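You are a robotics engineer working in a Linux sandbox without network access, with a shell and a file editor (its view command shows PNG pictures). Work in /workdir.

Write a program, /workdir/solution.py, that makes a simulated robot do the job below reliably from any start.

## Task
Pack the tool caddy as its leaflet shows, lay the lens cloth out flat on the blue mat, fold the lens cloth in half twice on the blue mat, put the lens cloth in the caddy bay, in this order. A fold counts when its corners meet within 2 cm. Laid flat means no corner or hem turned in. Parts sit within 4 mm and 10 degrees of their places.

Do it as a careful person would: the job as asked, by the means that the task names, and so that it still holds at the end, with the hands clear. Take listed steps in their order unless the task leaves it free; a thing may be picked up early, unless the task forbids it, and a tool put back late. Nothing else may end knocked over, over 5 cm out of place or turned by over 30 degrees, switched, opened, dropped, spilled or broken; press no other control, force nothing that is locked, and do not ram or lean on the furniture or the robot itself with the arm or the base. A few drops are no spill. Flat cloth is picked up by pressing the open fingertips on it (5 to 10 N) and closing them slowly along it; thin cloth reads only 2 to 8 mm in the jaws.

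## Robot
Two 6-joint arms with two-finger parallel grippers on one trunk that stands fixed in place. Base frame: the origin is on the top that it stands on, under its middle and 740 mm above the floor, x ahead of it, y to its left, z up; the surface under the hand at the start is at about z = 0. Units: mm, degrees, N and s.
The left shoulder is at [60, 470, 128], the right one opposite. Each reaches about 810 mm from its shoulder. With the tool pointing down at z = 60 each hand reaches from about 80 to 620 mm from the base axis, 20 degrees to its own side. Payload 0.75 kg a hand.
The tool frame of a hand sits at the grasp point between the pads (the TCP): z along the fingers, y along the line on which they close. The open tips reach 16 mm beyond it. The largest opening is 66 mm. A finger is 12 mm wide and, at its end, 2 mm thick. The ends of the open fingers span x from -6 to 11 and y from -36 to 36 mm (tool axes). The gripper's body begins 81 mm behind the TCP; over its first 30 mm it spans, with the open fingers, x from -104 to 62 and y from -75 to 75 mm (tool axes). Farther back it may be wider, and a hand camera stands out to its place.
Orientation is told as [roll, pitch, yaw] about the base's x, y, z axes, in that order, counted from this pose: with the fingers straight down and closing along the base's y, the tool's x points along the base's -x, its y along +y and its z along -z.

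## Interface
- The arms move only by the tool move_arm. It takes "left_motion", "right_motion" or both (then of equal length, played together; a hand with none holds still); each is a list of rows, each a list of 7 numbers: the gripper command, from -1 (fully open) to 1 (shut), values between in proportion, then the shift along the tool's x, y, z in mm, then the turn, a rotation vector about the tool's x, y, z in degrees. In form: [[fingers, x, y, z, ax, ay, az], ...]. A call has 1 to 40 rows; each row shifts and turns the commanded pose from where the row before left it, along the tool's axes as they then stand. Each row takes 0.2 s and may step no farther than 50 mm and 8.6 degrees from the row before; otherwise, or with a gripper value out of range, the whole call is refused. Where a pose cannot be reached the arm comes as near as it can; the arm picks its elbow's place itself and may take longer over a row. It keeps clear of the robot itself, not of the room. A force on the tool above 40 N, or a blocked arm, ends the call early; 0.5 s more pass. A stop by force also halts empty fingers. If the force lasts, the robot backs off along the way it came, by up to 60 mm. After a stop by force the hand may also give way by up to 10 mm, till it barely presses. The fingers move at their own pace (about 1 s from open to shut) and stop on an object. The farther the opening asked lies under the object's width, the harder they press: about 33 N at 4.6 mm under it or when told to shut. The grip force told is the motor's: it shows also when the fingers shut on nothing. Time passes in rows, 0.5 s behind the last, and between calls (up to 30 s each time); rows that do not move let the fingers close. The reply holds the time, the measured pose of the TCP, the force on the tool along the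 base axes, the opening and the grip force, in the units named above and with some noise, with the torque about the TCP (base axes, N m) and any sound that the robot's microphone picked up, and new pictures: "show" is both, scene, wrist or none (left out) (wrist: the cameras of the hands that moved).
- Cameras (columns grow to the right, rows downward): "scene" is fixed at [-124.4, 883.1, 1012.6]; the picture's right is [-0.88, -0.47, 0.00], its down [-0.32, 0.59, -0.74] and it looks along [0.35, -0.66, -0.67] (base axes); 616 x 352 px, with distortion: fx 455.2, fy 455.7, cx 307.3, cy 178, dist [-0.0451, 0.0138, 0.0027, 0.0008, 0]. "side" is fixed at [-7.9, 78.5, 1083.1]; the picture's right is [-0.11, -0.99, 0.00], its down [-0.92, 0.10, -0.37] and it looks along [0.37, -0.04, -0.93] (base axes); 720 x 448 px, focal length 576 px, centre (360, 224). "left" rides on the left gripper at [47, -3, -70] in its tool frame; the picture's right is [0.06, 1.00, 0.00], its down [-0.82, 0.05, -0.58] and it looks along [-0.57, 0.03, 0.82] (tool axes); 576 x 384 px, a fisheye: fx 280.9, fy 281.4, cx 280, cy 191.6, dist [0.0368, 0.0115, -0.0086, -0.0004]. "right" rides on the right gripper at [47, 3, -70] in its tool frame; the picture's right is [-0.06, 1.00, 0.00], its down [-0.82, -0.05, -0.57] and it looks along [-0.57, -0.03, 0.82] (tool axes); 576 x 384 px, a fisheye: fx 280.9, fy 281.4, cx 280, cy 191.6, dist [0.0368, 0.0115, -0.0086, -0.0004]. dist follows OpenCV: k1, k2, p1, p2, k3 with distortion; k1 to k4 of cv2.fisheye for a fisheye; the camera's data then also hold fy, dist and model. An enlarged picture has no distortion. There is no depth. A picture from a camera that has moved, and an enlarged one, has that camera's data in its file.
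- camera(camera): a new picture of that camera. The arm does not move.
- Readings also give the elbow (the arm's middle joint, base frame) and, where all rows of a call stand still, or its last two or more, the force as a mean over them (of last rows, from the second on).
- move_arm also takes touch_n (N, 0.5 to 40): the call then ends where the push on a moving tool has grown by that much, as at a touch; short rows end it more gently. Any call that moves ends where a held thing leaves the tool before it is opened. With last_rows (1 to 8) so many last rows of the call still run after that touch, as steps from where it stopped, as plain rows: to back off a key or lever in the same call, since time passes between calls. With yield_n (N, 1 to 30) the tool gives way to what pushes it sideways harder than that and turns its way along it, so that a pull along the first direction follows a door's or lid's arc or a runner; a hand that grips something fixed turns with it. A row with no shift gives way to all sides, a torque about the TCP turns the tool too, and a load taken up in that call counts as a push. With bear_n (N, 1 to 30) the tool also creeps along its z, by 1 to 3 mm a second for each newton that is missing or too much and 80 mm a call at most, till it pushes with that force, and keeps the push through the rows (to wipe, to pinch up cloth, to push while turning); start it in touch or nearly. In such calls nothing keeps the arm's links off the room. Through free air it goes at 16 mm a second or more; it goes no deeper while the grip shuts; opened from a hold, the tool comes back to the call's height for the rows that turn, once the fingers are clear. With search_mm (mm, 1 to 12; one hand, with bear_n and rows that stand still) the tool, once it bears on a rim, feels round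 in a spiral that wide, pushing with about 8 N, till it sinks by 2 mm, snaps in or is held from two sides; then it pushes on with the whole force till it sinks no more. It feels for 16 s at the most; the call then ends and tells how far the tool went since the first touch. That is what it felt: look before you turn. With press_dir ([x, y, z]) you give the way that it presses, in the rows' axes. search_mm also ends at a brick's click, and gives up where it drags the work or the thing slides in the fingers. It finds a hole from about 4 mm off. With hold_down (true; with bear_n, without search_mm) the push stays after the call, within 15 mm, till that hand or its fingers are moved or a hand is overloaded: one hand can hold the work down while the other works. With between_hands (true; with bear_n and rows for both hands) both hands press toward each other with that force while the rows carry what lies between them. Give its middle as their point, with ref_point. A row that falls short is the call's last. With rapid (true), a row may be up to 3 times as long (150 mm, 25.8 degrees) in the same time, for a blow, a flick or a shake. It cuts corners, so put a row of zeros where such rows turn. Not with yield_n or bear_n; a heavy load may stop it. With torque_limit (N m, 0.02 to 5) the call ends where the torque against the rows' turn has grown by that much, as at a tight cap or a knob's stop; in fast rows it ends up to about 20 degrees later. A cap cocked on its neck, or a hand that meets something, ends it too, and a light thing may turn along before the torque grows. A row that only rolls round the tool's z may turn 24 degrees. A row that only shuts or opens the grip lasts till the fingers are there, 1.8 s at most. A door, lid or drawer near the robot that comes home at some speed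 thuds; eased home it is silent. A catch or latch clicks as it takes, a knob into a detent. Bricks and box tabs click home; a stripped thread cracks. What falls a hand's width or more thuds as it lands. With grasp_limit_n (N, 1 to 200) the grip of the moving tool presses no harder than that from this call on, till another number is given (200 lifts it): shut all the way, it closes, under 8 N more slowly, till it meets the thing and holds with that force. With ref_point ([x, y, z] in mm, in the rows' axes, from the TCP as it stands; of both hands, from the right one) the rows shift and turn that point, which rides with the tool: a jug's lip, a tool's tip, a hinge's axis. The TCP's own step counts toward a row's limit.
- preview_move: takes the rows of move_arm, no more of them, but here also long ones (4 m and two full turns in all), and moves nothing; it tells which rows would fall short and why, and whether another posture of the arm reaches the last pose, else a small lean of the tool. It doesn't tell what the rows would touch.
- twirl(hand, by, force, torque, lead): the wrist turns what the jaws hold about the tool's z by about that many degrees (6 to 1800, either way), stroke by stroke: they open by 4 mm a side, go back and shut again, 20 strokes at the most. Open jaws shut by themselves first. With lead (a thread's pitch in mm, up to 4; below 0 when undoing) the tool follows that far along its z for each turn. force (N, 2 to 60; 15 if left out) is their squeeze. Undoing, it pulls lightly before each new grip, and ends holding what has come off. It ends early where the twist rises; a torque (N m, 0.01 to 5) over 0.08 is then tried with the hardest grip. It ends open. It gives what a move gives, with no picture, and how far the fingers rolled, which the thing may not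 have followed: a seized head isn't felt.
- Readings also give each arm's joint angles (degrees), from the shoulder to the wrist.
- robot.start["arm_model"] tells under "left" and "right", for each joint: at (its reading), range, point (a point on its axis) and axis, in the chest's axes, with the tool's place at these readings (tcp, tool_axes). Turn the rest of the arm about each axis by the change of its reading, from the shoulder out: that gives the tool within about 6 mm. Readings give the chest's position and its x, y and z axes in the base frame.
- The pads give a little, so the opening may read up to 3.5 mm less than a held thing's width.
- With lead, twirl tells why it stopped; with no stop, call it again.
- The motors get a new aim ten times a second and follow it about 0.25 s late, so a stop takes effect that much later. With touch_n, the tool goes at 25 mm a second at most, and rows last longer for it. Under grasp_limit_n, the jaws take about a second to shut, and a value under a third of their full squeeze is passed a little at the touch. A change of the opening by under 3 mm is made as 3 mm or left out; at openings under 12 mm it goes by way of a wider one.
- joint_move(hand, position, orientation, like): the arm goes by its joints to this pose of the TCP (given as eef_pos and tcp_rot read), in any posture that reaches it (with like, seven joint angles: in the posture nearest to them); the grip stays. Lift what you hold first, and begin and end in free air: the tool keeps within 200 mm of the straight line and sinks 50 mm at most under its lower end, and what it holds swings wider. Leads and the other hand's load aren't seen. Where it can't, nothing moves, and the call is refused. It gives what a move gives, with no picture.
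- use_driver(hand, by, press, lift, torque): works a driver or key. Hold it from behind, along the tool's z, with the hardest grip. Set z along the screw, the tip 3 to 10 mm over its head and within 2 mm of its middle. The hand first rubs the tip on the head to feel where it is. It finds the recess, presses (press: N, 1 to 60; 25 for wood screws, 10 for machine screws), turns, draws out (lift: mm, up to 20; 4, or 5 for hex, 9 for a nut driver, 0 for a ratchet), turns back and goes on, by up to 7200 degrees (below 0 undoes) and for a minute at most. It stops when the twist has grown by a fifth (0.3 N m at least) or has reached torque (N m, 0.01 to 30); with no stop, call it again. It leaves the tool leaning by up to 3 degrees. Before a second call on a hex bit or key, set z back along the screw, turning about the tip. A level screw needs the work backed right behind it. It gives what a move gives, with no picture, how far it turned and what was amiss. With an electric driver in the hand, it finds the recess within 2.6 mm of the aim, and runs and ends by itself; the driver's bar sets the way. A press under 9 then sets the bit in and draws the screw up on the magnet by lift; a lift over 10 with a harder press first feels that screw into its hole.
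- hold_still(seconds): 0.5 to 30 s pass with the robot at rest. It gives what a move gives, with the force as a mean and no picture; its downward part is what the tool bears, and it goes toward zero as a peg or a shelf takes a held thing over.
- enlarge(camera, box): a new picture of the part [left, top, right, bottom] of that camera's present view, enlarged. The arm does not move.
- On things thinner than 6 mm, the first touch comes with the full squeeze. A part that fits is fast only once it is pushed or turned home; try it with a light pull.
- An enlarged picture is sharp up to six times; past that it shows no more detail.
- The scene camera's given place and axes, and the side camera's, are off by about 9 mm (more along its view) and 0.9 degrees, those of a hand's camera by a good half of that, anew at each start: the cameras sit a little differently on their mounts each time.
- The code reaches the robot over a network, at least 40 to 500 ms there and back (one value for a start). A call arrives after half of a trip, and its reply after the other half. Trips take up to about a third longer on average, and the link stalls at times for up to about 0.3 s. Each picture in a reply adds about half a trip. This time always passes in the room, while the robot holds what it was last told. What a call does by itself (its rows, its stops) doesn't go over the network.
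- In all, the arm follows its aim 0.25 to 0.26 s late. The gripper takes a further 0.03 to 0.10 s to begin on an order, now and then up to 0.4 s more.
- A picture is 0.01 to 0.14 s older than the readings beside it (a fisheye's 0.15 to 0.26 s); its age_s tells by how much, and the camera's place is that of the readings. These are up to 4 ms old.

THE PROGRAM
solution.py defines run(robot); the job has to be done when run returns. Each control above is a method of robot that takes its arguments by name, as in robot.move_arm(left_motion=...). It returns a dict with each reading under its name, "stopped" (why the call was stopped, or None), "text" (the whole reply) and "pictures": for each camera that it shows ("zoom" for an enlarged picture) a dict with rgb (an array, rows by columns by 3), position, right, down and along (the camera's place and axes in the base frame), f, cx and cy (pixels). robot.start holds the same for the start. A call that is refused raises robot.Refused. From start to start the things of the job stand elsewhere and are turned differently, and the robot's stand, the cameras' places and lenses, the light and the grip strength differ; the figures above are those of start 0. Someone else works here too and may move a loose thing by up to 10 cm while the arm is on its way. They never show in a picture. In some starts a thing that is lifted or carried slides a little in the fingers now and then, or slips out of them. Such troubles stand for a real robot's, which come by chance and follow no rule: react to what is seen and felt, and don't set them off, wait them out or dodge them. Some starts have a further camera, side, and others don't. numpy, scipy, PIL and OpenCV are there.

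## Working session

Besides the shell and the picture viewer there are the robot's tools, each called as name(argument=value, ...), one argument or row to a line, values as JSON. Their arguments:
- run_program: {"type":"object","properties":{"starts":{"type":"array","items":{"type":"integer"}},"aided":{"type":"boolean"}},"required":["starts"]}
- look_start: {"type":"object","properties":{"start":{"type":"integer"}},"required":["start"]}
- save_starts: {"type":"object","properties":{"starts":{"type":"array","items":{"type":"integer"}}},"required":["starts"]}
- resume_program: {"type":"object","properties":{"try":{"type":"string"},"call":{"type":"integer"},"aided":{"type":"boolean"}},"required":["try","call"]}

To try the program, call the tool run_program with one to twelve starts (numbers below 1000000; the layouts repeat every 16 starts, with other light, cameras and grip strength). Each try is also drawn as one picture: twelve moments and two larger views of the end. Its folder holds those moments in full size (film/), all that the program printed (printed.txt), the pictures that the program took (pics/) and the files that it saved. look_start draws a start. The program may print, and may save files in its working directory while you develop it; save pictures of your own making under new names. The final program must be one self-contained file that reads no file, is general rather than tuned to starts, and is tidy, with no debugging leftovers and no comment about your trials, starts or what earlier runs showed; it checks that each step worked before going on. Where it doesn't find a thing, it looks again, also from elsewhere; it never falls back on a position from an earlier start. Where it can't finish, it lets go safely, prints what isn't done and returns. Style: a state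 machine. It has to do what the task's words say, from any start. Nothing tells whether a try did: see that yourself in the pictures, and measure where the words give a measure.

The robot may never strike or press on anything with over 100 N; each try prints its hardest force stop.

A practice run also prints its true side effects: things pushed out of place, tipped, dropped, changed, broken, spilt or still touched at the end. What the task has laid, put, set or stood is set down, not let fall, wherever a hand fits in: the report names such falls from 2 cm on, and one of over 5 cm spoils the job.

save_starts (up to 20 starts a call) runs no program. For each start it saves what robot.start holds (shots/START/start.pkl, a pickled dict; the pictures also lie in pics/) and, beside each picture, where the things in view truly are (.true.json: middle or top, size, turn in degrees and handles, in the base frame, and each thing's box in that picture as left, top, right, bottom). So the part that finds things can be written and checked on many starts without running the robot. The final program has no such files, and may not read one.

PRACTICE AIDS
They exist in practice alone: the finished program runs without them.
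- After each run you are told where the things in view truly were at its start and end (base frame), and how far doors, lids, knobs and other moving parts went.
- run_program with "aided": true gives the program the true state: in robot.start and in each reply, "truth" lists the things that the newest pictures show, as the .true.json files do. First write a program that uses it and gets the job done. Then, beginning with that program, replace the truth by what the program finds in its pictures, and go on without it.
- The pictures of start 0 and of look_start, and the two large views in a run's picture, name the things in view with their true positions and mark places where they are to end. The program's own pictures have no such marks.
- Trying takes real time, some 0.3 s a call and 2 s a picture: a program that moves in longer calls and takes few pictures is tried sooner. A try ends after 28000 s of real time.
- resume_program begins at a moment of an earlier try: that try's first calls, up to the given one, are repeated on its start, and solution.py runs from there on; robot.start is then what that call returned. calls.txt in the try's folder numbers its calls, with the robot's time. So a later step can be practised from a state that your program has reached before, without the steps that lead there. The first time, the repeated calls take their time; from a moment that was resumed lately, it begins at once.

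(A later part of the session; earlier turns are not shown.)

run_program(
  starts=[129,130,131,132,133,134,135,136,137,138,139,140],
  aided=true,
)

```text
start 129: the program ran to its end; ended at 1147 s after 335 calls; force stops 0; side effects: none; picture: runs/055_start129/film.png
truly, at the start (base frame, mm): solder pump middle [423.0, -408.0, 11.0], turned -97.0 degrees; tip pack middle [538.0, -457.0, 17.0], turned 162.0 degrees; pocket multimeter middle [241.0, -380.0, 15.0], turned -46.0 degrees; meter battery middle [639.0, -443.0, 24.0], turned -21.0 degrees; meter battery middle [576.0, -504.0, 24.0], turned -34.0 degrees; flux bottle middle [545.0, -392.0, 39.0], turned -72.0 degrees; solder spool middle [342.0, -369.0, 15.0], turned 3.0 degrees; tip cleaner middle [347.0, -437.0, 14.0], turned 28.0 degrees; wire spool middle [484.0, -616.0, 17.0], turned 62.0 degrees; wire spool middle [668.0, -600.0, 17.0], turned -53.0 degrees; lens cloth middle [302.0, -583.0, 9.0], its own corners [[179.0, -535.0, 1.0], [191.0, -646.0, 1.0], [429.0, -610.0, 1.0], [415.0, -529.0, 1.0]], 42% lying open; blue mat top [370.0, 90.0, 2.0], turned -90.0 degrees; caddy bay top [482.0, -190.0, 7.0], turned -90.0 degrees; brown mailer right back ear middle [402.0, 451.0, 2.0], turned to 0.0 degrees (shut 90.0, open 0.0); brown mailer right outer wall middle [320.0, 442.0, 2.0], turned to -0.0 degrees (shut 90.0, open 0.0); brown mailer right lid wing middle [485.0, 462.0, 2.0], turned to 0.0 degrees (shut 90.0, open 0.0)
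truly, at the end (base frame, mm): solder pump middle [239.0, -168.0, 23.0], turned -90.0 degrees; tip pack middle [238.0, -268.0, 29.0], turned -90.0 degrees; pocket multimeter middle [293.0, -139.0, 27.0], turned -90.0 degrees; meter battery middle [293.0, -201.0, 36.0], turned -90.0 degrees; meter battery middle [294.0, -232.0, 36.0], turned 90.0 degrees; flux bottle middle [295.0, -270.0, 51.0], turned -22.0 degrees; solder spool middle [361.0, -116.0, 27.0], turned 34.0 degrees; tip cleaner middle [361.0, -170.0, 26.0], turned 58.0 degrees; wire spool middle [361.0, -220.0, 29.0], turned 112.0 degrees; wire spool middle [361.0, -268.0, 29.0], turned -150.0 degrees; lens cloth middle [488.0, -187.0, 12.0], its own corners [[549.0, -135.0, 12.0], [554.0, -133.0, 20.0], [554.0, -131.0, 19.0], [537.0, -138.0, 11.0]], 28% lying open; blue mat top [370.0, 90.0, 2.0], turned -90.0 degrees; caddy bay top [482.0, -190.0, 7.0], turned -90.0 degrees; brown mailer right outer wall middle [320.0, 442.0, 2.0], turned to -0.0 degrees (shut 90.0, open 0.0); brown mailer right wall top middle [320.0, 410.0, 2.0], turned to 0.0 degrees (shut 90.0, open 0.0); brown mailer right inner wall middle [320.0, 378.0, 2.0], turned to 0.0 degrees (shut 90.0, open 0.0)
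truly, parts that move: brown mailer right back ear turns from 90 (shut) to 0 (open) degrees: 0 at the start, 0 to 0 on the way, 0 at the end; brown mailer right outer wall turns from 90 (shut) to 0 (open) degrees: -0 at the start, -0 to -0 on the way, -0 at the end; brown mailer right lid wing turns from 90 (shut) to 0 (open) degrees: 0 at the start, 0 to 0 on the way, 0 at the end; brown mailer right wall top turns from 90 (shut) to 0 (open) degrees: 0 at the start, 0 to 0 on the way, 0 at the end; brown mailer right inner wall turns from 90 (shut) to 0 (open) degrees: 0 at the start, 0 to 0 on the way, 0 at the end
{'black spool': 2} 1147

start 130: the program ran to its end; ended at 982 s after 310 calls; force stops 0; side effects: none; picture: runs/055_start130/film.png
truly, at the start (base frame, mm): solder pump middle [672.0, -514.0, 11.0], turned -151.0 degrees; tip pack middle [537.0, -615.0, 17.0], turned -52.0 degrees; pocket multimeter middle [335.0, -388.0, 15.0], turned -175.0 degrees; meter battery middle [278.0, -461.0, 24.0], turned -153.0 degrees; meter battery middle [532.0, -348.0, 24.0], turned -49.0 degrees; flux bottle middle [455.0, -382.0, 39.0], turned 19.0 degrees; solder spool middle [510.0, -482.0, 15.0], turned 141.0 degrees; tip cleaner middle [68.0, -244.0, 14.0], turned 169.0 degrees; wire spool middle [421.0, -461.0, 17.0], turned 30.0 degrees; wire spool middle [499.0, -559.0, 17.0], turned -15.0 degrees; lens cloth middle [309.0, -583.0, 11.0], its own corners [[191.0, -524.0, 1.0], [191.0, -637.0, 1.0], [432.0, -622.0, 1.0], [426.0, -541.0, 1.0]], 42% lying open; blue mat top [370.0, 90.0, 2.0], turned -90.0 degrees; caddy bay top [482.0, -190.0, 7.0], turned -90.0 degrees; tool caddy middle [392.0, -190.0, 14.0], turned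 -90.0 degrees; relay box middle [270.0, 295.0, 11.0], turned -90.0 degrees; diode box middle [380.0, 295.0, 11.0], turned -86.0 degrees
truly, at the end (base frame, mm): solder pump middle [238.0, -168.0, 23.0], turned -91.0 degrees; tip pack middle [239.0, -267.0, 29.0], turned -90.0 degrees; pocket multimeter middle [294.0, -138.0, 27.0], turned -90.0 degrees; meter battery middle [294.0, -231.0, 36.0], turned -90.0 degrees; meter battery middle [294.0, -200.0, 36.0], turned -90.0 degrees; flux bottle middle [293.0, -270.0, 51.0], turned 49.0 degrees; solder spool middle [361.0, -116.0, 27.0], turned -169.0 degrees; tip cleaner middle [361.0, -170.0, 26.0], turned 119.0 degrees; wire spool middle [361.0, -220.0, 29.0], turned 80.0 degrees; wire spool middle [361.0, -268.0, 29.0], turned 35.0 degrees; lens cloth middle [479.0, -183.0, 12.0], its own corners [[540.0, -128.0, 8.0], [535.0, -134.0, 23.0], [537.0, -129.0, 27.0], [530.0, -126.0, 10.0]], 27% lying open; blue mat top [370.0, 90.0, 2.0], turned -90.0 degrees; caddy bay top [482.0, -190.0, 7.0], turned -90.0 degrees; brown mailer right outer wall middle [320.0, 442.0, 2.0], turned to -0.0 degrees (shut 90.0, open 0.0); brown mailer right wall top middle [320.0, 410.0, 2.0], turned to 0.0 degrees (shut 90.0, open 0.0); brown mailer right inner wall middle [320.0, 378.0, 2.0], turned to 0.0 degrees (shut 90.0, open 0.0)
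truly, parts that move: brown mailer right outer wall turns from 90 (shut) to 0 (open) degrees: -0 at the start, -0 to -0 on the way, -0 at the end; brown mailer right wall top turns from 90 (shut) to 0 (open) degrees: 0 at the start, 0 to 0 on the way, 0 at the end; brown mailer right inner wall turns from 90 (shut) to 0 (open) degrees: 0 at the start, 0 to 0 on the way, 0 at the end; brown mailer right front ear turns from 90 (shut) to 0 (open) degrees: -0 at the start, -0 to -0 on the way, -0 at the end
{} 981

start 131: the program ran to its end; ended at 939 s after 318 calls; force stops 0; side effects: none; picture: runs/055_start131/film.png
truly, at the start (base frame, mm): solder pump middle [458.0, -351.0, 11.0], turned -91.0 degrees; tip pack middle [428.0, -565.0, 17.0], turned 172.0 degrees; pocket multimeter middle [121.0, -300.0, 15.0], turned -65.0 degrees; meter battery middle [501.0, -455.0, 24.0], turned 43.0 degrees; meter battery middle [531.0, -319.0, 24.0], turned -20.0 degrees; flux bottle middle [398.0, -382.0, 39.0], turned 126.0 degrees; solder spool middle [323.0, -344.0, 15.0], turned 113.0 degrees; tip cleaner middle [507.0, -389.0, 14.0], turned 89.0 degrees; wire spool middle [353.0, -282.0, 17.0], turned -88.0 degrees; wire spool middle [652.0, -392.0, 17.0], turned 71.0 degrees; lens cloth middle [330.0, -523.0, 12.0], its own corners [[204.0, -484.0, 1.0], [224.0, -597.0, 1.0], [458.0, -540.0, 1.0], [439.0, -465.0, 1.0]], 42% lying open; blue mat top [370.0, 140.0, 2.0], turned -90.0 degrees; caddy bay top [482.0, -140.0, 7.0], turned -90.0 degrees; tool caddy middle [392.0, -140.0, 14.0], turned -90.0 degrees; relay box middle [270.0, 345.0, 11.0], turned -90.0 degrees; diode box middle [380.0, 345.0, 11.0], turned -86.0 degrees
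truly, at the end (base frame, mm): solder pump middle [239.0, -118.0, 23.0], turned -90.0 degrees; tip pack middle [240.0, -218.0, 29.0], turned -90.0 degrees; pocket multimeter middle [294.0, -87.0, 27.0], turned -90.0 degrees; meter battery middle [293.0, -181.0, 36.0], turned 90.0 degrees; meter battery middle [294.0, -150.0, 36.0], turned 90.0 degrees; flux bottle middle [293.0, -219.0, 51.0], turned 156.0 degrees; solder spool middle [362.0, -65.0, 27.0], turned 144.0 degrees; tip cleaner middle [362.0, -119.0, 26.0], turned -145.0 degrees; wire spool middle [361.0, -170.0, 29.0], turned -58.0 degrees; wire spool middle [361.0, -218.0, 29.0], turned 101.0 degrees; lens cloth middle [479.0, -139.0, 12.0], its own corners [[537.0, -81.0, 11.0], [545.0, -99.0, 24.0], [544.0, -88.0, 19.0], [533.0, -85.0, 15.0]], 26% lying open; blue mat top [370.0, 140.0, 2.0], turned -90.0 degrees; caddy bay top [482.0, -140.0, 7.0], turned -90.0 degrees; brown mailer right inner wall middle [320.0, 428.0, 2.0], turned to 0.0 degrees (shut 90.0, open 0.0); brown mailer right wall top middle [320.0, 460.0, 2.0], turned to 0.0 degrees (shut 90.0, open 0.0); brown mailer right outer wall middle [320.0, 493.0, 2.0], turned to -0.0 degrees (shut 90.0, open 0.0)
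truly, parts that move: brown mailer right inner wall turns from 90 (shut) to 0 (open) degrees: 0 at the start, 0 to 0 on the way, 0 at the end; brown mailer right wall top turns from 90 (shut) to 0 (open) degrees: 0 at the start, 0 to 0 on the way, 0 at the end; brown mailer right outer wall turns from 90 (shut) to 0 (open) degrees: -0 at the start, -0 to -0 on the way, -0 at the end
{'multimeter*': 2} 939

start 132: the program ran to its end; ended at 859 s after 278 calls; force stops 0; side effects: none; picture: runs/055_start132/film.png
truly, at the start (base frame, mm): solder pump middle [493.0, -336.0, 11.0], turned -108.0 degrees; tip pack middle [681.0, -432.0, 17.0], turned -110.0 degrees; pocket multimeter middle [138.0, -254.0, 15.0], turned 172.0 degrees; meter battery middle [424.0, -335.0, 24.0], turned 77.0 degrees; meter battery middle [664.0, -505.0, 24.0], turned 47.0 degrees; flux bottle middle [621.0, -559.0, 39.0], turned -159.0 degrees; solder spool middle [341.0, -307.0, 15.0], turned -98.0 degrees; tip cleaner middle [235.0, -310.0, 14.0], turned 118.0 degrees; wire spool middle [517.0, -540.0, 17.0], turned -167.0 degrees; wire spool middle [473.0, -474.0, 17.0], turned -99.0 degrees; lens cloth middle [300.0, -533.0, 11.0], its own corners [[177.0, -484.0, 1.0], [188.0, -598.0, 1.0], [426.0, -559.0, 1.0], [413.0, -481.0, 1.0]], 42% lying open; blue mat top [370.0, 140.0, 2.0], turned -90.0 degrees; caddy bay top [482.0, -140.0, 7.0], turned -90.0 degrees; brown mailer right back ear middle [401.0, 502.0, 2.0], turned to 0.0 degrees (shut 90.0, open 0.0); brown mailer right wall top middle [320.0, 460.0, 2.0], turned to 0.0 degrees (shut 90.0, open 0.0); brown mailer right outer wall middle [320.0, 493.0, 2.0], turned to -0.0 degrees (shut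 90.0, open 0.0)
truly, at the end (base frame, mm): solder pump middle [238.0, -118.0, 23.0], turned -90.0 degrees; tip pack middle [238.0, -217.0, 29.0], turned -90.0 degrees; pocket multimeter middle [293.0, -88.0, 27.0], turned -90.0 degrees; meter battery middle [293.0, -181.0, 36.0], turned 91.0 degrees; meter battery middle [294.0, -151.0, 36.0], turned 90.0 degrees; flux bottle middle [293.0, -220.0, 51.0], turned -108.0 degrees; solder spool middle [361.0, -64.0, 27.0], turned -65.0 degrees; tip cleaner middle [362.0, -119.0, 26.0], turned 128.0 degrees; wire spool middle [361.0, -170.0, 29.0], turned -119.0 degrees; wire spool middle [361.0, -218.0, 29.0], turned -50.0 degrees; lens cloth middle [471.0, -143.0, 12.0], its own corners [[533.0, -81.0, 18.0], [517.0, -86.0, 8.0], [519.0, -86.0, 8.0], [518.0, -72.0, 21.0]], 27% lying open; blue mat top [370.0, 140.0, 2.0], turned -90.0 degrees; caddy bay top [482.0, -140.0, 7.0], turned -90.0 degrees; brown mailer right inner wall middle [320.0, 428.0, 2.0], turned to 0.0 degrees (shut 90.0, open 0.0); brown mailer right wall top middle [320.0, 460.0, 2.0], turned to 0.0 degrees (shut 90.0, open 0.0); brown mailer right outer wall middle [320.0, 493.0, 2.0], turned to -0.0 degrees (shut 90.0, open 0.0)
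truly, parts that move: brown mailer right back ear turns from 90 (shut) to 0 (open) degrees: 0 at the start, 0 to 0 on the way, 0 at the end; brown mailer right wall top turns from 90 (shut) to 0 (open) degrees: 0 at the start, 0 to 0 on the way, 0 at the end; brown mailer right outer wall turns from 90 (shut) to 0 (open) degrees: -0 at the start, -0 to -0 on the way, -0 at the end; brown mailer right inner wall turns from 90 (shut) to 0 (open) degrees: 0 at the start, 0 to 0 on the way, 0 at the end
{'smooth': 2} 859

start 133: the program ran to its end; ended at 1504 s after 539 calls; force stops 1, the hardest at 42 N; side effects: none; picture: runs/055_start133/film.png
truly, at the start (base frame, mm): solder pump middle [439.0, -313.0, 11.0], turned -93.0 degrees; tip pack middle [447.0, -495.0, 17.0], turned -10.0 degrees; pocket multimeter middle [310.0, -254.0, 15.0], turned -165.0 degrees; meter battery middle [184.0, -344.0, 24.0], turned -108.0 degrees; meter battery middle [538.0, -531.0, 24.0], turned 104.0 degrees; flux bottle middle [673.0, -387.0, 39.0], turned -160.0 degrees; solder spool middle [126.0, -315.0, 15.0], turned 118.0 degrees; tip cleaner middle [508.0, -291.0, 14.0], turned -162.0 degrees; wire spool middle [527.0, -421.0, 17.0], turned -87.0 degrees; wire spool middle [576.0, -388.0, 17.0], turned 83.0 degrees; lens cloth middle [298.0, -471.0, 12.0], its own corners [[179.0, -413.0, 1.0], [182.0, -527.0, 1.0], [422.0, -507.0, 1.0], [414.0, -427.0, 1.0]], 42% lying open; blue mat top [370.0, 190.0, 2.0], turned -90.0 degrees; caddy bay top [482.0, -90.0, 7.0], turned -90.0 degrees; diode box middle [380.0, 395.0, 11.0], turned -86.0 degrees; brown mailer right inner wall middle [320.0, 478.0, 2.0], turned to 0.0 degrees (shut 90.0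, open 0.0); brown mailer right back ear middle [401.0, 552.0, 2.0], turned to 0.0 degrees (shut 90.0, open 0.0)
truly, at the end (base frame, mm): solder pump middle [239.0, -70.0, 24.0], turned -91.0 degrees; tip pack middle [239.0, -167.0, 29.0], turned 90.0 degrees; pocket multimeter middle [295.0, -38.0, 27.0], turned -90.0 degrees; meter battery middle [294.0, -132.0, 36.0], turned -90.0 degrees; meter battery middle [293.0, -101.0, 36.0], turned -90.0 degrees; flux bottle middle [294.0, -168.0, 51.0], turned -110.0 degrees; solder spool middle [362.0, -14.0, 27.0], turned 109.0 degrees; tip cleaner middle [362.0, -69.0, 26.0], turned -130.0 degrees; wire spool middle [361.0, -121.0, 29.0], turned -56.0 degrees; wire spool middle [362.0, -168.0, 29.0], turned 115.0 degrees; lens cloth middle [476.0, -86.0, 14.0], its own corners [[543.0, -35.0, 20.0], [537.0, -32.0, 14.0], [535.0, -27.0, 13.0], [526.0, -33.0, 8.0]], 25% lying open; blue mat top [370.0, 190.0, 2.0], turned -90.0 degrees; caddy bay top [482.0, -90.0, 7.0], turned -90.0 degrees; relay box middle [270.0, 395.0, 11.0], turned -90.0 degrees; brown mailer right inner wall middle [320.0, 478.0, 2.0], turned to 0.0 degrees (shut 90.0, open 0.0); diode box middle [380.0, 395.0, 11.0], turned -86.0 degrees
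truly, parts that move: brown mailer right inner wall turns from 90 (shut) to 0 (open) degrees: 0 at the start, 0 to 0 on the way, 0 at the end; brown mailer right back ear turns from 90 (shut) to 0 (open) degrees: 0 at the start, 0 to 0 on the way, 0 at the end
{'turn over': 5, 'draw left': 4} 1504

start 134: the program ran to its end; ended at 935 s after 276 calls; force stops 3, the hardest at 46 N; side effects: none; picture: runs/055_start134/film.png
truly, at the start (base frame, mm): solder pump middle [428.0, -392.0, 11.0], turned 4.0 degrees; tip pack middle [570.0, -544.0, 17.0], turned -81.0 degrees; pocket multimeter middle [74.0, -260.0, 15.0], turned -152.0 degrees; meter battery middle [547.0, -495.0, 24.0], turned -94.0 degrees; meter battery middle [462.0, -331.0, 24.0], turned 77.0 degrees; flux bottle middle [492.0, -504.0, 39.0], turned -119.0 degrees; solder spool middle [250.0, -359.0, 15.0], turned 111.0 degrees; tip cleaner middle [644.0, -441.0, 14.0], turned 8.0 degrees; wire spool middle [361.0, -333.0, 17.0], turned -117.0 degrees; wire spool middle [706.0, -495.0, 17.0], turned 53.0 degrees; lens cloth middle [325.0, -540.0, 11.0], its own corners [[203.0, -491.0, 1.0], [212.0, -604.0, 1.0], [451.0, -571.0, 1.0], [439.0, -494.0, 1.0]], 42% lying open; blue mat top [370.0, 90.0, 2.0], turned -90.0 degrees; caddy bay top [482.0, -190.0, 7.0], turned -90.0 degrees; brown mailer right back ear middle [402.0, 451.0, 2.0], turned to 0.0 degrees (shut 90.0, open 0.0); brown mailer right outer wall middle [320.0, 442.0, 2.0], turned to -0.0 degrees (shut 90.0, open 0.0); brown mailer right lid wing middle [485.0, 462.0, 2.0], turned to 0.0 degrees (shut 90.0, open 0.0)
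truly, at the end (base frame, mm): solder pump middle [428.0, -392.0, 11.0], turned 4.0 degrees; tip pack middle [570.0, -544.0, 17.0], turned -81.0 degrees; pocket multimeter middle [66.0, -256.0, 15.0], turned -146.0 degrees; meter battery middle [547.0, -495.0, 24.0], turned -94.0 degrees; meter battery middle [462.0, -331.0, 24.0], turned 77.0 degrees; flux bottle middle [492.0, -504.0, 39.0], turned -119.0 degrees; solder spool middle [239.0, -325.0, 15.0], turned 75.0 degrees; tip cleaner middle [644.0, -441.0, 14.0], turned 8.0 degrees; wire spool middle [361.0, -333.0, 17.0], turned -117.0 degrees; wire spool middle [758.0, -548.0, 17.0], turned 54.0 degrees; lens cloth middle [483.0, -193.0, 13.0], its own corners [[544.0, -135.0, 10.0], [530.0, -146.0, 24.0], [548.0, -141.0, 17.0], [539.0, -147.0, 13.0]], 25% lying open; blue mat top [370.0, 90.0, 2.0], turned -90.0 degrees; caddy bay top [482.0, -190.0, 7.0], turned -90.0 degrees; brown mailer right outer wall middle [320.0, 442.0, 2.0], turned to -0.0 degrees (shut 90.0, open 0.0); brown mailer right wall top middle [320.0, 410.0, 2.0], turned to 0.0 degrees (shut 90.0, open 0.0); brown mailer right inner wall middle [320.0, 378.0, 2.0], turned to 0.0 degrees (shut 90.0, open 0.0)
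truly, parts that move: brown mailer right back ear turns from 90 (shut) to 0 (open) degrees: 0 at the start, 0 to 0 on the way, 0 at the end; brown mailer right outer wall turns from 90 (shut) to 0 (open) degrees: -0 at the start, -0 to -0 on the way, -0 at the end; brown mailer right lid wing turns from 90 (shut) to 0 (open) degrees: 0 at the start, 0 to 0 on the way, 0 at the end; brown mailer right wall top turns from 90 (shut) to 0 (open) degrees: 0 at the start, 0 to 0 on the way, 0 at the end; brown mailer right inner wall turns from 90 (shut) to 0 (open) degrees: 0 at the start, 0 to 0 on the way, 0 at the end
FAILED there is no way to pick up the black spool
{'survey': 2, 'black spool': 2, 'lift': 2, 'draw left': 2, 'turn over': 2} 935

start 135: the program ran to its end; ended at 988 s after 350 calls; force stops 0; side effects: none; picture: runs/055_start135/film.png
truly, at the start (base frame, mm): solder pump middle [439.0, -334.0, 11.0], turned 82.0 degrees; tip pack middle [306.0, -396.0, 17.0], turned 36.0 degrees; pocket multimeter middle [261.0, -314.0, 15.0], turned -94.0 degrees; meter battery middle [509.0, -326.0, 24.0], turned 45.0 degrees; meter battery middle [357.0, -298.0, 24.0], turned 82.0 degrees; flux bottle middle [641.0, -431.0, 39.0], turned 127.0 degrees; solder spool middle [94.0, -228.0, 15.0], turned 65.0 degrees; tip cleaner middle [370.0, -390.0, 14.0], turned 106.0 degrees; wire spool middle [550.0, -503.0, 17.0], turned -24.0 degrees; wire spool middle [115.0, -356.0, 17.0], turned 94.0 degrees; lens cloth middle [378.0, -514.0, 11.0], its own corners [[261.0, -452.0, 1.0], [260.0, -566.0, 1.0], [501.0, -552.0, 1.0], [495.0, -473.0, 1.0]], 42% lying open; blue mat top [370.0, 140.0, 2.0], turned -90.0 degrees; caddy bay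 top [482.0, -140.0, 7.0], turned -90.0 degrees; brown mailer right back ear middle [402.0, 501.0, 2.0], turned to 0.0 degrees (shut 90.0, open 0.0); brown mailer right wall top middle [320.0, 460.0, 2.0], turned to 0.0 degrees (shut 90.0, open 0.0); brown mailer right outer wall middle [320.0, 492.0, 2.0], turned to -0.0 degrees (shut 90.0, open 0.0)
truly, at the end (base frame, mm): solder pump middle [239.0, -116.0, 23.0], turned -90.0 degrees; tip pack middle [238.0, -218.0, 29.0], turned 90.0 degrees; pocket multimeter middle [294.0, -88.0, 27.0], turned -90.0 degrees; meter battery middle [294.0, -151.0, 36.0], turned 90.0 degrees; meter battery middle [295.0, -181.0, 36.0], turned 90.0 degrees; flux bottle middle [295.0, -218.0, 51.0], turned 177.0 degrees; solder spool middle [363.0, -64.0, 27.0], turned 35.0 degrees; tip cleaner middle [361.0, -120.0, 26.0], turned 136.0 degrees; wire spool middle [362.0, -169.0, 29.0], turned 16.0 degrees; wire spool middle [362.0, -217.0, 29.0], turned 44.0 degrees; lens cloth middle [483.0, -133.0, 13.0], its own corners [[538.0, -66.0, 12.0], [542.0, -96.0, 18.0], [547.0, -80.0, 17.0], [539.0, -77.0, 17.0]], 28% lying open; blue mat top [370.0, 140.0, 2.0], turned -90.0 degrees; caddy bay top [482.0, -140.0, 7.0], turned -90.0 degrees; brown mailer right inner wall middle [320.0, 428.0, 2.0], turned to 0.0 degrees (shut 90.0, open 0.0); brown mailer right wall top middle [320.0, 460.0, 2.0], turned to 0.0 degrees (shut 90.0, open 0.0); brown mailer right outer wall middle [320.0, 492.0, 2.0], turned to -0.0 degrees (shut 90.0, open 0.0)
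truly, parts that move: brown mailer right back ear turns from 90 (shut) to 0 (open) degrees: 0 at the start, 0 to 0 on the way, 0 at the end; brown mailer right wall top turns from 90 (shut) to 0 (open) degrees: 0 at the start, 0 to 0 on the way, 0 at the end; brown mailer right outer wall turns from 90 (shut) to 0 (open) degrees: -0 at the start, -0 to -0 on the way, -0 at the end; brown mailer right inner wall turns from 90 (shut) to 0 (open) degrees: 0 at the start, 0 to 0 on the way, 0 at the end
{'black spool': 3, 'smooth': 2} 988

start 136: the program ran to its end; ended at 1193 s after 382 calls; force stops 0; side effects: none; picture: runs/055_start136/film.png
truly, at the start (base frame, mm): solder pump middle [470.0, -367.0, 11.0], turned 78.0 degrees; tip pack middle [584.0, -387.0, 17.0], turned -149.0 degrees; pocket multimeter middle [124.0, -284.0, 15.0], turned 83.0 degrees; meter battery middle [560.0, -307.0, 24.0], turned -111.0 degrees; meter battery middle [500.0, -496.0, 24.0], turned 76.0 degrees; flux bottle middle [313.0, -312.0, 39.0], turned 57.0 degrees; solder spool middle [238.0, -386.0, 15.0], turned 105.0 degrees; tip cleaner middle [534.0, -448.0, 14.0], turned 95.0 degrees; wire spool middle [319.0, -378.0, 17.0], turned -98.0 degrees; wire spool middle [373.0, -300.0, 17.0], turned -118.0 degrees; lens cloth middle [325.0, -490.0, 11.0], its own corners [[203.0, -441.0, 1.0], [212.0, -553.0, 1.0], [451.0, -521.0, 1.0], [439.0, -443.0, 1.0]], 42% lying open; blue mat top [370.0, 140.0, 2.0], turned -90.0 degrees; caddy bay top [482.0, -140.0, 7.0], turned -90.0 degrees; brown mailer right back ear middle [401.0, 502.0, 2.0], turned to 0.0 degrees (shut 90.0, open 0.0); brown mailer right wall top middle [320.0, 460.0, 2.0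], turned to 0.0 degrees (shut 90.0, open 0.0); brown mailer right outer wall middle [320.0, 493.0, 2.0], turned to -0.0 degrees (shut 90.0, open 0.0)
truly, at the end (base frame, mm): solder pump middle [238.0, -118.0, 23.0], turned -90.0 degrees; tip pack middle [240.0, -217.0, 29.0], turned -90.0 degrees; pocket multimeter middle [294.0, -88.0, 27.0], turned -90.0 degrees; meter battery middle [295.0, -151.0, 36.0], turned -90.0 degrees; meter battery middle [293.0, -182.0, 36.0], turned 90.0 degrees; flux bottle middle [294.0, -219.0, 51.0], turned 66.0 degrees; solder spool middle [363.0, -64.0, 27.0], turned 134.0 degrees; tip cleaner middle [362.0, -120.0, 26.0], turned 146.0 degrees; wire spool middle [361.0, -170.0, 29.0], turned -28.0 degrees; wire spool middle [361.0, -216.0, 29.0], turned -88.0 degrees; lens cloth middle [474.0, -147.0, 11.0], its own corners [[535.0, -97.0, 20.0], [517.0, -88.0, 8.0], [528.0, -88.0, 11.0], [534.0, -90.0, 23.0]], 27% lying open; blue mat top [370.0, 140.0, 2.0], turned -90.0 degrees; caddy bay top [482.0, -140.0, 7.0], turned -90.0 degrees; brown mailer right inner wall middle [320.0, 428.0, 2.0], turned to 0.0 degrees (shut 90.0, open 0.0); brown mailer right wall top middle [320.0, 460.0, 2.0], turned to 0.0 degrees (shut 90.0, open 0.0); brown mailer right outer wall middle [320.0, 493.0, 2.0], turned to -0.0 degrees (shut 90.0, open 0.0)
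truly, parts that move: brown mailer right back ear turns from 90 (shut) to 0 (open) degrees: 0 at the start, 0 to 0 on the way, 0 at the end; brown mailer right wall top turns from 90 (shut) to 0 (open) degrees: 0 at the start, 0 to 0 on the way, 0 at the end; brown mailer right outer wall turns from 90 (shut) to 0 (open) degrees: -0 at the start, -0 to -0 on the way, -0 at the end; brown mailer right inner wall turns from 90 (shut) to 0 (open) degrees: 0 at the start, 0 to 0 on the way, 0 at the end
{'turn over': 2} 1193

start 137: the program ran to its end; ended at 1178 s after 388 calls; force stops 0; side effects: none; picture: runs/055_start137/film.png
truly, at the start (base frame, mm): solder pump middle [665.0, -552.0, 11.0], turned -173.0 degrees; tip pack middle [323.0, -399.0, 17.0], turned -56.0 degrees; pocket multimeter middle [221.0, -340.0, 15.0], turned -83.0 degrees; meter battery middle [703.0, -412.0, 24.0], turned 19.0 degrees; meter battery middle [469.0, -289.0, 24.0], turned 171.0 degrees; flux bottle middle [571.0, -417.0, 39.0], turned 147.0 degrees; solder spool middle [321.0, -322.0, 15.0], turned -98.0 degrees; tip cleaner middle [405.0, -302.0, 14.0], turned 166.0 degrees; wire spool middle [474.0, -344.0, 17.0], turned 62.0 degrees; wire spool middle [107.0, -250.0, 17.0], turned 90.0 degrees; lens cloth middle [342.0, -510.0, 11.0], its own corners [[214.0, -481.0, 1.0], [240.0, -590.0, 1.0], [471.0, -520.0, 1.0], [446.0, -444.0, 1.0]], 42% lying open; blue mat top [370.0, 140.0, 2.0], turned -90.0 degrees; caddy bay top [482.0, -140.0, 7.0], turned -90.0 degrees; brown mailer right back ear middle [402.0, 501.0, 2.0], turned to 0.0 degrees (shut 90.0, open 0.0); brown mailer right wall top middle [320.0, 460.0, 2.0], turned to 0.0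 degrees (shut 90.0, open 0.0); brown mailer right outer wall middle [320.0, 492.0, 2.0], turned to -0.0 degrees (shut 90.0, open 0.0)
truly, at the end (base frame, mm): solder pump middle [665.0, -552.0, 11.0], turned -173.0 degrees; tip pack middle [321.0, -396.0, 17.0], turned -63.0 degrees; pocket multimeter middle [294.0, -78.0, 34.0], turned -90.0 degrees; meter battery middle [295.0, -149.0, 36.0], turned 90.0 degrees; meter battery middle [294.0, -182.0, 36.0], turned -90.0 degrees; flux bottle middle [294.0, -218.0, 51.0], turned 177.0 degrees; solder spool middle [363.0, -65.0, 27.0], turned -68.0 degrees; tip cleaner middle [361.0, -120.0, 26.0], turned -165.0 degrees; wire spool middle [361.0, -168.0, 29.0], turned 52.0 degrees; wire spool middle [361.0, -217.0, 29.0], turned 41.0 degrees; lens cloth middle [478.0, -136.0, 13.0], its own corners [[534.0, -92.0, 8.0], [511.0, -78.0, 23.0], [535.0, -60.0, 21.0], [540.0, -99.0, 12.0]], 28% lying open; blue mat top [370.0, 140.0, 2.0], turned -90.0 degrees; caddy bay top [482.0, -140.0, 7.0], turned -90.0 degrees; brown mailer right inner wall middle [320.0, 428.0, 2.0], turned to 0.0 degrees (shut 90.0, open 0.0); brown mailer right wall top middle [320.0, 460.0, 2.0], turned to 0.0 degrees (shut 90.0, open 0.0); brown mailer right outer wall middle [320.0, 492.0, 2.0], turned to -0.0 degrees (shut 90.0, open 0.0)
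truly, parts that move: brown mailer right back ear turns from 90 (shut) to 0 (open) degrees: 0 at the start, 0 to 0 on the way, 0 at the end; brown mailer right wall top turns from 90 (shut) to 0 (open) degrees: 0 at the start, 0 to 0 on the way, 0 at the end; brown mailer right outer wall turns from 90 (shut) to 0 (open) degrees: -0 at the start, -0 to -0 on the way, -0 at the end; brown mailer right inner wall turns from 90 (shut) to 0 (open) degrees: 0 at the start, 0 to 0 on the way, 0 at the end
FAILED the multimeter does not go into its pocket
{'tip cleaner': 2, 'multimeter': 2, 'multimeter*': 7, 'smooth': 2, 'fold twice': 2} 1178

start 138: the program ran to its end; ended at 1058 s after 357 calls; force stops 0; side effects: none; picture: runs/055_start138/film.png
truly, at the start (base frame, mm): solder pump middle [454.0, -391.0, 11.0], turned -110.0 degrees; tip pack middle [677.0, -612.0, 17.0], turned -11.0 degrees; pocket multimeter middle [246.0, -396.0, 15.0], turned -95.0 degrees; meter battery middle [545.0, -490.0, 24.0], turned -90.0 degrees; meter battery middle [504.0, -570.0, 24.0], turned 35.0 degrees; flux bottle middle [529.0, -356.0, 39.0], turned 111.0 degrees; solder spool middle [171.0, -322.0, 15.0], turned -121.0 degrees; tip cleaner middle [320.0, -366.0, 14.0], turned -164.0 degrees; wire spool middle [383.0, -432.0, 17.0], turned -123.0 degrees; wire spool middle [643.0, -500.0, 17.0], turned -51.0 degrees; lens cloth middle [322.0, -588.0, 11.0], its own corners [[198.0, -543.0, 1.0], [212.0, -655.0, 1.0], [449.0, -612.0, 1.0], [433.0, -534.0, 1.0]], 42% lying open; blue mat top [370.0, 90.0, 2.0], turned -90.0 degrees; caddy bay top [482.0, -190.0, 7.0], turned -90.0 degrees; brown mailer right back ear middle [401.0, 452.0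, 2.0], turned to 0.0 degrees (shut 90.0, open 0.0); brown mailer right outer wall middle [320.0, 443.0, 2.0], turned to -0.0 degrees (shut 90.0, open 0.0); brown mailer right lid wing middle [485.0, 462.0, 2.0], turned to 0.0 degrees (shut 90.0, open 0.0)
truly, at the end (base frame, mm): solder pump middle [239.0, -167.0, 23.0], turned -90.0 degrees; tip pack middle [238.0, -267.0, 29.0], turned 90.0 degrees; pocket multimeter middle [294.0, -139.0, 27.0], turned -90.0 degrees; meter battery middle [293.0, -231.0, 36.0], turned -90.0 degrees; meter battery middle [293.0, -199.0, 36.0], turned 90.0 degrees; flux bottle middle [293.0, -269.0, 51.0], turned 143.0 degrees; solder spool middle [363.0, -114.0, 27.0], turned -132.0 degrees; tip cleaner middle [362.0, -169.0, 26.0], turned -134.0 degrees; wire spool middle [362.0, -218.0, 29.0], turned -73.0 degrees; wire spool middle [361.0, -267.0, 29.0], turned -21.0 degrees; lens cloth middle [488.0, -196.0, 11.0], its own corners [[566.0, -154.0, 17.0], [544.0, -142.0, 8.0], [543.0, -147.0, 9.0], [555.0, -148.0, 16.0]], 28% lying open; blue mat top [370.0, 90.0, 2.0], turned -90.0 degrees; caddy bay top [482.0, -190.0, 7.0], turned -90.0 degrees; brown mailer right outer wall middle [320.0, 443.0, 2.0], turned to -0.0 degrees (shut 90.0, open 0.0); brown mailer right wall top middle [320.0, 410.0, 2.0], turned to 0.0 degrees (shut 90.0, open 0.0); brown mailer right inner wall middle [320.0, 378.0, 2.0], turned to 0.0 degrees (shut 90.0, open 0.0)
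truly, parts that move: brown mailer right back ear turns from 90 (shut) to 0 (open) degrees: 0 at the start, 0 to 0 on the way, 0 at the end; brown mailer right outer wall turns from 90 (shut) to 0 (open) degrees: -0 at the start, -0 to -0 on the way, -0 at the end; brown mailer right lid wing turns from 90 (shut) to 0 (open) degrees: 0 at the start, 0 to 0 on the way, 0 at the end; brown mailer right wall top turns from 90 (shut) to 0 (open) degrees: 0 at the start, 0 to 0 on the way, 0 at the end; brown mailer right inner wall turns from 90 (shut) to 0 (open) degrees: 0 at the start, 0 to 0 on the way, 0 at the end
{'turn over': 2} 1057

start 139: the program ran to its end; ended at 923 s after 319 calls; force stops 0; side effects: none; picture: runs/055_start139/film.png
truly, at the start (base frame, mm): solder pump middle [515.0, -421.0, 11.0], turned -103.0 degrees; tip pack middle [507.0, -288.0, 17.0], turned 39.0 degrees; pocket multimeter middle [235.0, -405.0, 15.0], turned -176.0 degrees; meter battery middle [461.0, -546.0, 24.0], turned 19.0 degrees; meter battery middle [437.0, -305.0, 24.0], turned -179.0 degrees; flux bottle middle [627.0, -496.0, 39.0], turned 161.0 degrees; solder spool middle [362.0, -303.0, 15.0], turned 58.0 degrees; tip cleaner middle [428.0, -408.0, 14.0], turned -114.0 degrees; wire spool middle [698.0, -419.0, 17.0], turned 56.0 degrees; wire spool middle [146.0, -327.0, 17.0], turned 158.0 degrees; lens cloth middle [325.0, -490.0, 11.0], its own corners [[203.0, -441.0, 1.0], [212.0, -553.0, 1.0], [451.0, -521.0, 1.0], [439.0, -443.0, 1.0]], 42% lying open; blue mat top [370.0, 140.0, 2.0], turned -90.0 degrees; caddy bay top [482.0, -140.0, 7.0], turned -90.0 degrees; brown mailer right back ear middle [401.0, 502.0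, 2.0], turned to 0.0 degrees (shut 90.0, open 0.0); brown mailer right wall top middle [320.0, 460.0, 2.0], turned to 0.0 degrees (shut 90.0, open 0.0); brown mailer right outer wall middle [320.0, 493.0, 2.0], turned to -0.0 degrees (shut 90.0, open 0.0)
truly, at the end (base frame, mm): solder pump middle [238.0, -117.0, 23.0], turned -90.0 degrees; tip pack middle [238.0, -218.0, 29.0], turned 90.0 degrees; pocket multimeter middle [294.0, -88.0, 27.0], turned -90.0 degrees; meter battery middle [293.0, -181.0, 36.0], turned 89.0 degrees; meter battery middle [294.0, -150.0, 36.0], turned -90.0 degrees; flux bottle middle [293.0, -218.0, 51.0], turned -150.0 degrees; solder spool middle [361.0, -66.0, 27.0], turned 88.0 degrees; tip cleaner middle [361.0, -119.0, 26.0], turned -105.0 degrees; wire spool middle [361.0, -169.0, 29.0], turned 105.0 degrees; wire spool middle [362.0, -217.0, 29.0], turned 130.0 degrees; lens cloth middle [468.0, -129.0, 12.0], its own corners [[522.0, -62.0, 8.0], [522.0, -86.0, 16.0], [520.0, -64.0, 18.0], [506.0, -51.0, 18.0]], 28% lying open; blue mat top [370.0, 140.0, 2.0], turned -90.0 degrees; caddy bay top [482.0, -140.0, 7.0], turned -90.0 degrees; brown mailer right inner wall middle [320.0, 428.0, 2.0], turned to 0.0 degrees (shut 90.0, open 0.0); brown mailer right wall top middle [320.0, 460.0, 2.0], turned to 0.0 degrees (shut 90.0, open 0.0); brown mailer right outer wall middle [320.0, 493.0, 2.0], turned to -0.0 degrees (shut 90.0, open 0.0)
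truly, parts that move: brown mailer right back ear turns from 90 (shut) to 0 (open) degrees: 0 at the start, 0 to 0 on the way, 0 at the end; brown mailer right wall top turns from 90 (shut) to 0 (open) degrees: 0 at the start, 0 to 0 on the way, 0 at the end; brown mailer right outer wall turns from 90 (shut) to 0 (open) degrees: -0 at the start, -0 to -0 on the way, -0 at the end; brown mailer right inner wall turns from 90 (shut) to 0 (open) degrees: 0 at the start, 0 to 0 on the way, 0 at the end; brown mailer right front ear turns from 90 (shut) to 0 (open) degrees: -0 at the start, -0 to -0 on the way, -0 at the end
{'black spool': 2, 'right battery': 2} 922

start 140: the program ran to its end; ended at 1000 s after 320 calls; force stops 0; side effects: none; picture: runs/055_start140/film.png
truly, at the start (base frame, mm): solder pump middle [542.0, -578.0, 11.0], turned 16.0 degrees; tip pack middle [547.0, -420.0, 17.0], turned 83.0 degrees; pocket multimeter middle [87.0, -278.0, 15.0], turned 59.0 degrees; meter battery middle [470.0, -421.0, 24.0], turned -86.0 degrees; meter battery middle [500.0, -354.0, 24.0], turned 104.0 degrees; flux bottle middle [257.0, -342.0, 39.0], turned -131.0 degrees; solder spool middle [408.0, -321.0, 15.0], turned 68.0 degrees; tip cleaner middle [233.0, -406.0, 14.0], turned -5.0 degrees; wire spool middle [524.0, -305.0, 17.0], turned 17.0 degrees; wire spool middle [327.0, -391.0, 17.0], turned -122.0 degrees; lens cloth middle [300.0, -511.0, 12.0], its own corners [[175.0, -471.0, 1.0], [192.0, -582.0, 1.0], [428.0, -531.0, 1.0], [410.0, -454.0, 1.0]], 42% lying open; blue mat top [370.0, 140.0, 2.0], turned -90.0 degrees; caddy bay top [482.0, -140.0, 7.0], turned -90.0 degrees; brown mailer right back ear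 middle [402.0, 501.0, 2.0], turned to 0.0 degrees (shut 90.0, open 0.0); brown mailer right wall top middle [320.0, 460.0, 2.0], turned to 0.0 degrees (shut 90.0, open 0.0); brown mailer right outer wall middle [320.0, 492.0, 2.0], turned to -0.0 degrees (shut 90.0, open 0.0)
truly, at the end (base frame, mm): solder pump middle [238.0, -117.0, 23.0], turned -90.0 degrees; tip pack middle [239.0, -218.0, 29.0], turned 90.0 degrees; pocket multimeter middle [293.0, -88.0, 27.0], turned -90.0 degrees; meter battery middle [293.0, -182.0, 36.0], turned -90.0 degrees; meter battery middle [294.0, -151.0, 36.0], turned 90.0 degrees; flux bottle middle [294.0, -218.0, 51.0], turned -122.0 degrees; solder spool middle [361.0, -66.0, 27.0], turned 98.0 degrees; tip cleaner middle [361.0, -120.0, 26.0], turned 25.0 degrees; wire spool middle [361.0, -170.0, 29.0], turned 47.0 degrees; wire spool middle [362.0, -217.0, 29.0], turned -93.0 degrees; lens cloth middle [471.0, -140.0, 12.0], its own corners [[528.0, -78.0, 9.0], [507.0, -87.0, 27.0], [531.0, -81.0, 8.0], [513.0, -68.0, 17.0]], 27% lying open; blue mat top [370.0, 140.0, 2.0], turned -90.0 degrees; caddy bay top [482.0, -140.0, 7.0], turned -90.0 degrees; brown mailer right inner wall middle [320.0, 428.0, 2.0], turned to 0.0 degrees (shut 90.0, open 0.0); brown mailer right wall top middle [320.0, 460.0, 2.0], turned to 0.0 degrees (shut 90.0, open 0.0); brown mailer right outer wall middle [320.0, 492.0, 2.0], turned to -0.0 degrees (shut 90.0, open 0.0)
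truly, parts that move: brown mailer right back ear turns from 90 (shut) to 0 (open) degrees: 0 at the start, 0 to 0 on the way, 0 at the end; brown mailer right wall top turns from 90 (shut) to 0 (open) degrees: 0 at the start, 0 to 0 on the way, 0 at the end; brown mailer right outer wall turns from 90 (shut) to 0 (open) degrees: -0 at the start, -0 to -0 on the way, -0 at the end; brown mailer right inner wall turns from 90 (shut) to 0 (open) degrees: 0 at the start, 0 to 0 on the way, 0 at the end
{} 1000
```

```bash
cd /workdir; cp -r src src_055; python3 res.py 055; wc -l src/*.py; ls runs | tail -15
```

```text
29 0.99 n-22,62 | F1 8,-14,11 -1,6,5 | F2 z5 -4,-10,5 -3,12,16 -6,11,15 (22/24) | end z12 -3,-12,11 4,5,19 2,5,20 (18/20)
30 0.96 F1 9,-4,8 7,-8,0 | F2 z3 2,-6,6 -1,2,20 -8,-6,21 (10/20) | end z8 2,-10,10 -1,-3,27 -6,-5,23 (10/19)
31 0.99 F1 -3,-5,9 -1,4,9 | F2 z6 2,-4,10 0,5,14 -8,-1,18 (10/14) | end z11 -4,-4,15 -7,7,19 -18,8,24 (19/23)
32 0.95 F1 3,2,12 6,-13,11 | F2 z3 1,4,4 13,3,16 -1,17,13 (19/20) | end z8 0,2,8 14,1,21 5,16,18 (17/19)
33 0.99 n-26,161 | n-11,120 | n112,88 | n19,249 | F1 -11,3,10 -13,-8,5 | F2 z1 14,3,5 -1,12,8 1,13,17 (17/20) | end z8 6,9,13 1,11,14 -2,17,20 (17/20)
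34 0.96 [36] FAILED there is no way to pick up the black s | n-40,-22 | n32,211 | n-21,23 | F1 10,-4,10 8,6,15 | F2 z3 -12,-2,7 -11,8,10 -15,-9,17 (17/22) | end z10 -12,-5,13 -6,4,17 -11,-14,24 (18/22)
35 0.95 F1 12,-2,14 11,3,11 | F2 z3 -3,0,11 0,5,13 -15,-2,15 (16/19) | end z12 -11,1,17 -14,9,17 -30,4,18 (30/30)
36 0.98 F1 -3,11,6 -3,-3,8 | F2 z3 3,12,3 11,17,17 0,15,13 (20/24) | end z8 0,11,11 -2,17,23 -9,18,20 (20/23)
37 0.96 [210] FAILED the multimeter does not go into its p | F1 13,-5,16 8,6,9 | X | F1 15,-6,16 3,18,5 | F2 z4 -9,5,12 29,1,19 11,-24,21 (38/38) | end z8 -7,6,12 32,1,21 14,-23,23 (39/40)
38 0.98 F1 -7,0,0 -12,3,-2 | F2 z3 4,-2,3 9,9,12 0,17,13 (19/21) | end z8 -5,-1,9 -6,11,16 -12,22,17 (25/26)
39 0.95 F1 11,-5,15 4,7,3 | F2 z3 11,-9,11 -5,4,15 -21,1,13 (33/33) | end z8 11,-16,18 -2,-2,18 -24,0,16 (38/38)
40 0.96 F1 -5,-8,12 -4,22,8 | F2 z3 13,-14,10 -2,6,3 -8,-14,21 (25/27) | end z9 10,-15,17 -3,3,8 -9,-21,27 (24/31)
   210 src/a_geometry.py
   216 src/b_vision.py
   451 src/c_robot.py
   231 src/d_fixtures.py
   179 src/e_parts.py
   111 src/f_workplace.py
   539 src/g_packing.py
   131 src/h_outline.py
   349 src/i_hands.py
   488 src/j_cloth.py
    26 src/k_main.py
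  2931 total
054_start126
054_start127
054_start128
055_start129
055_start130
055_start131
055_start132
055_start133
055_start134
055_start135
055_start136
055_start137
055_start138
055_start139
055_start140
```

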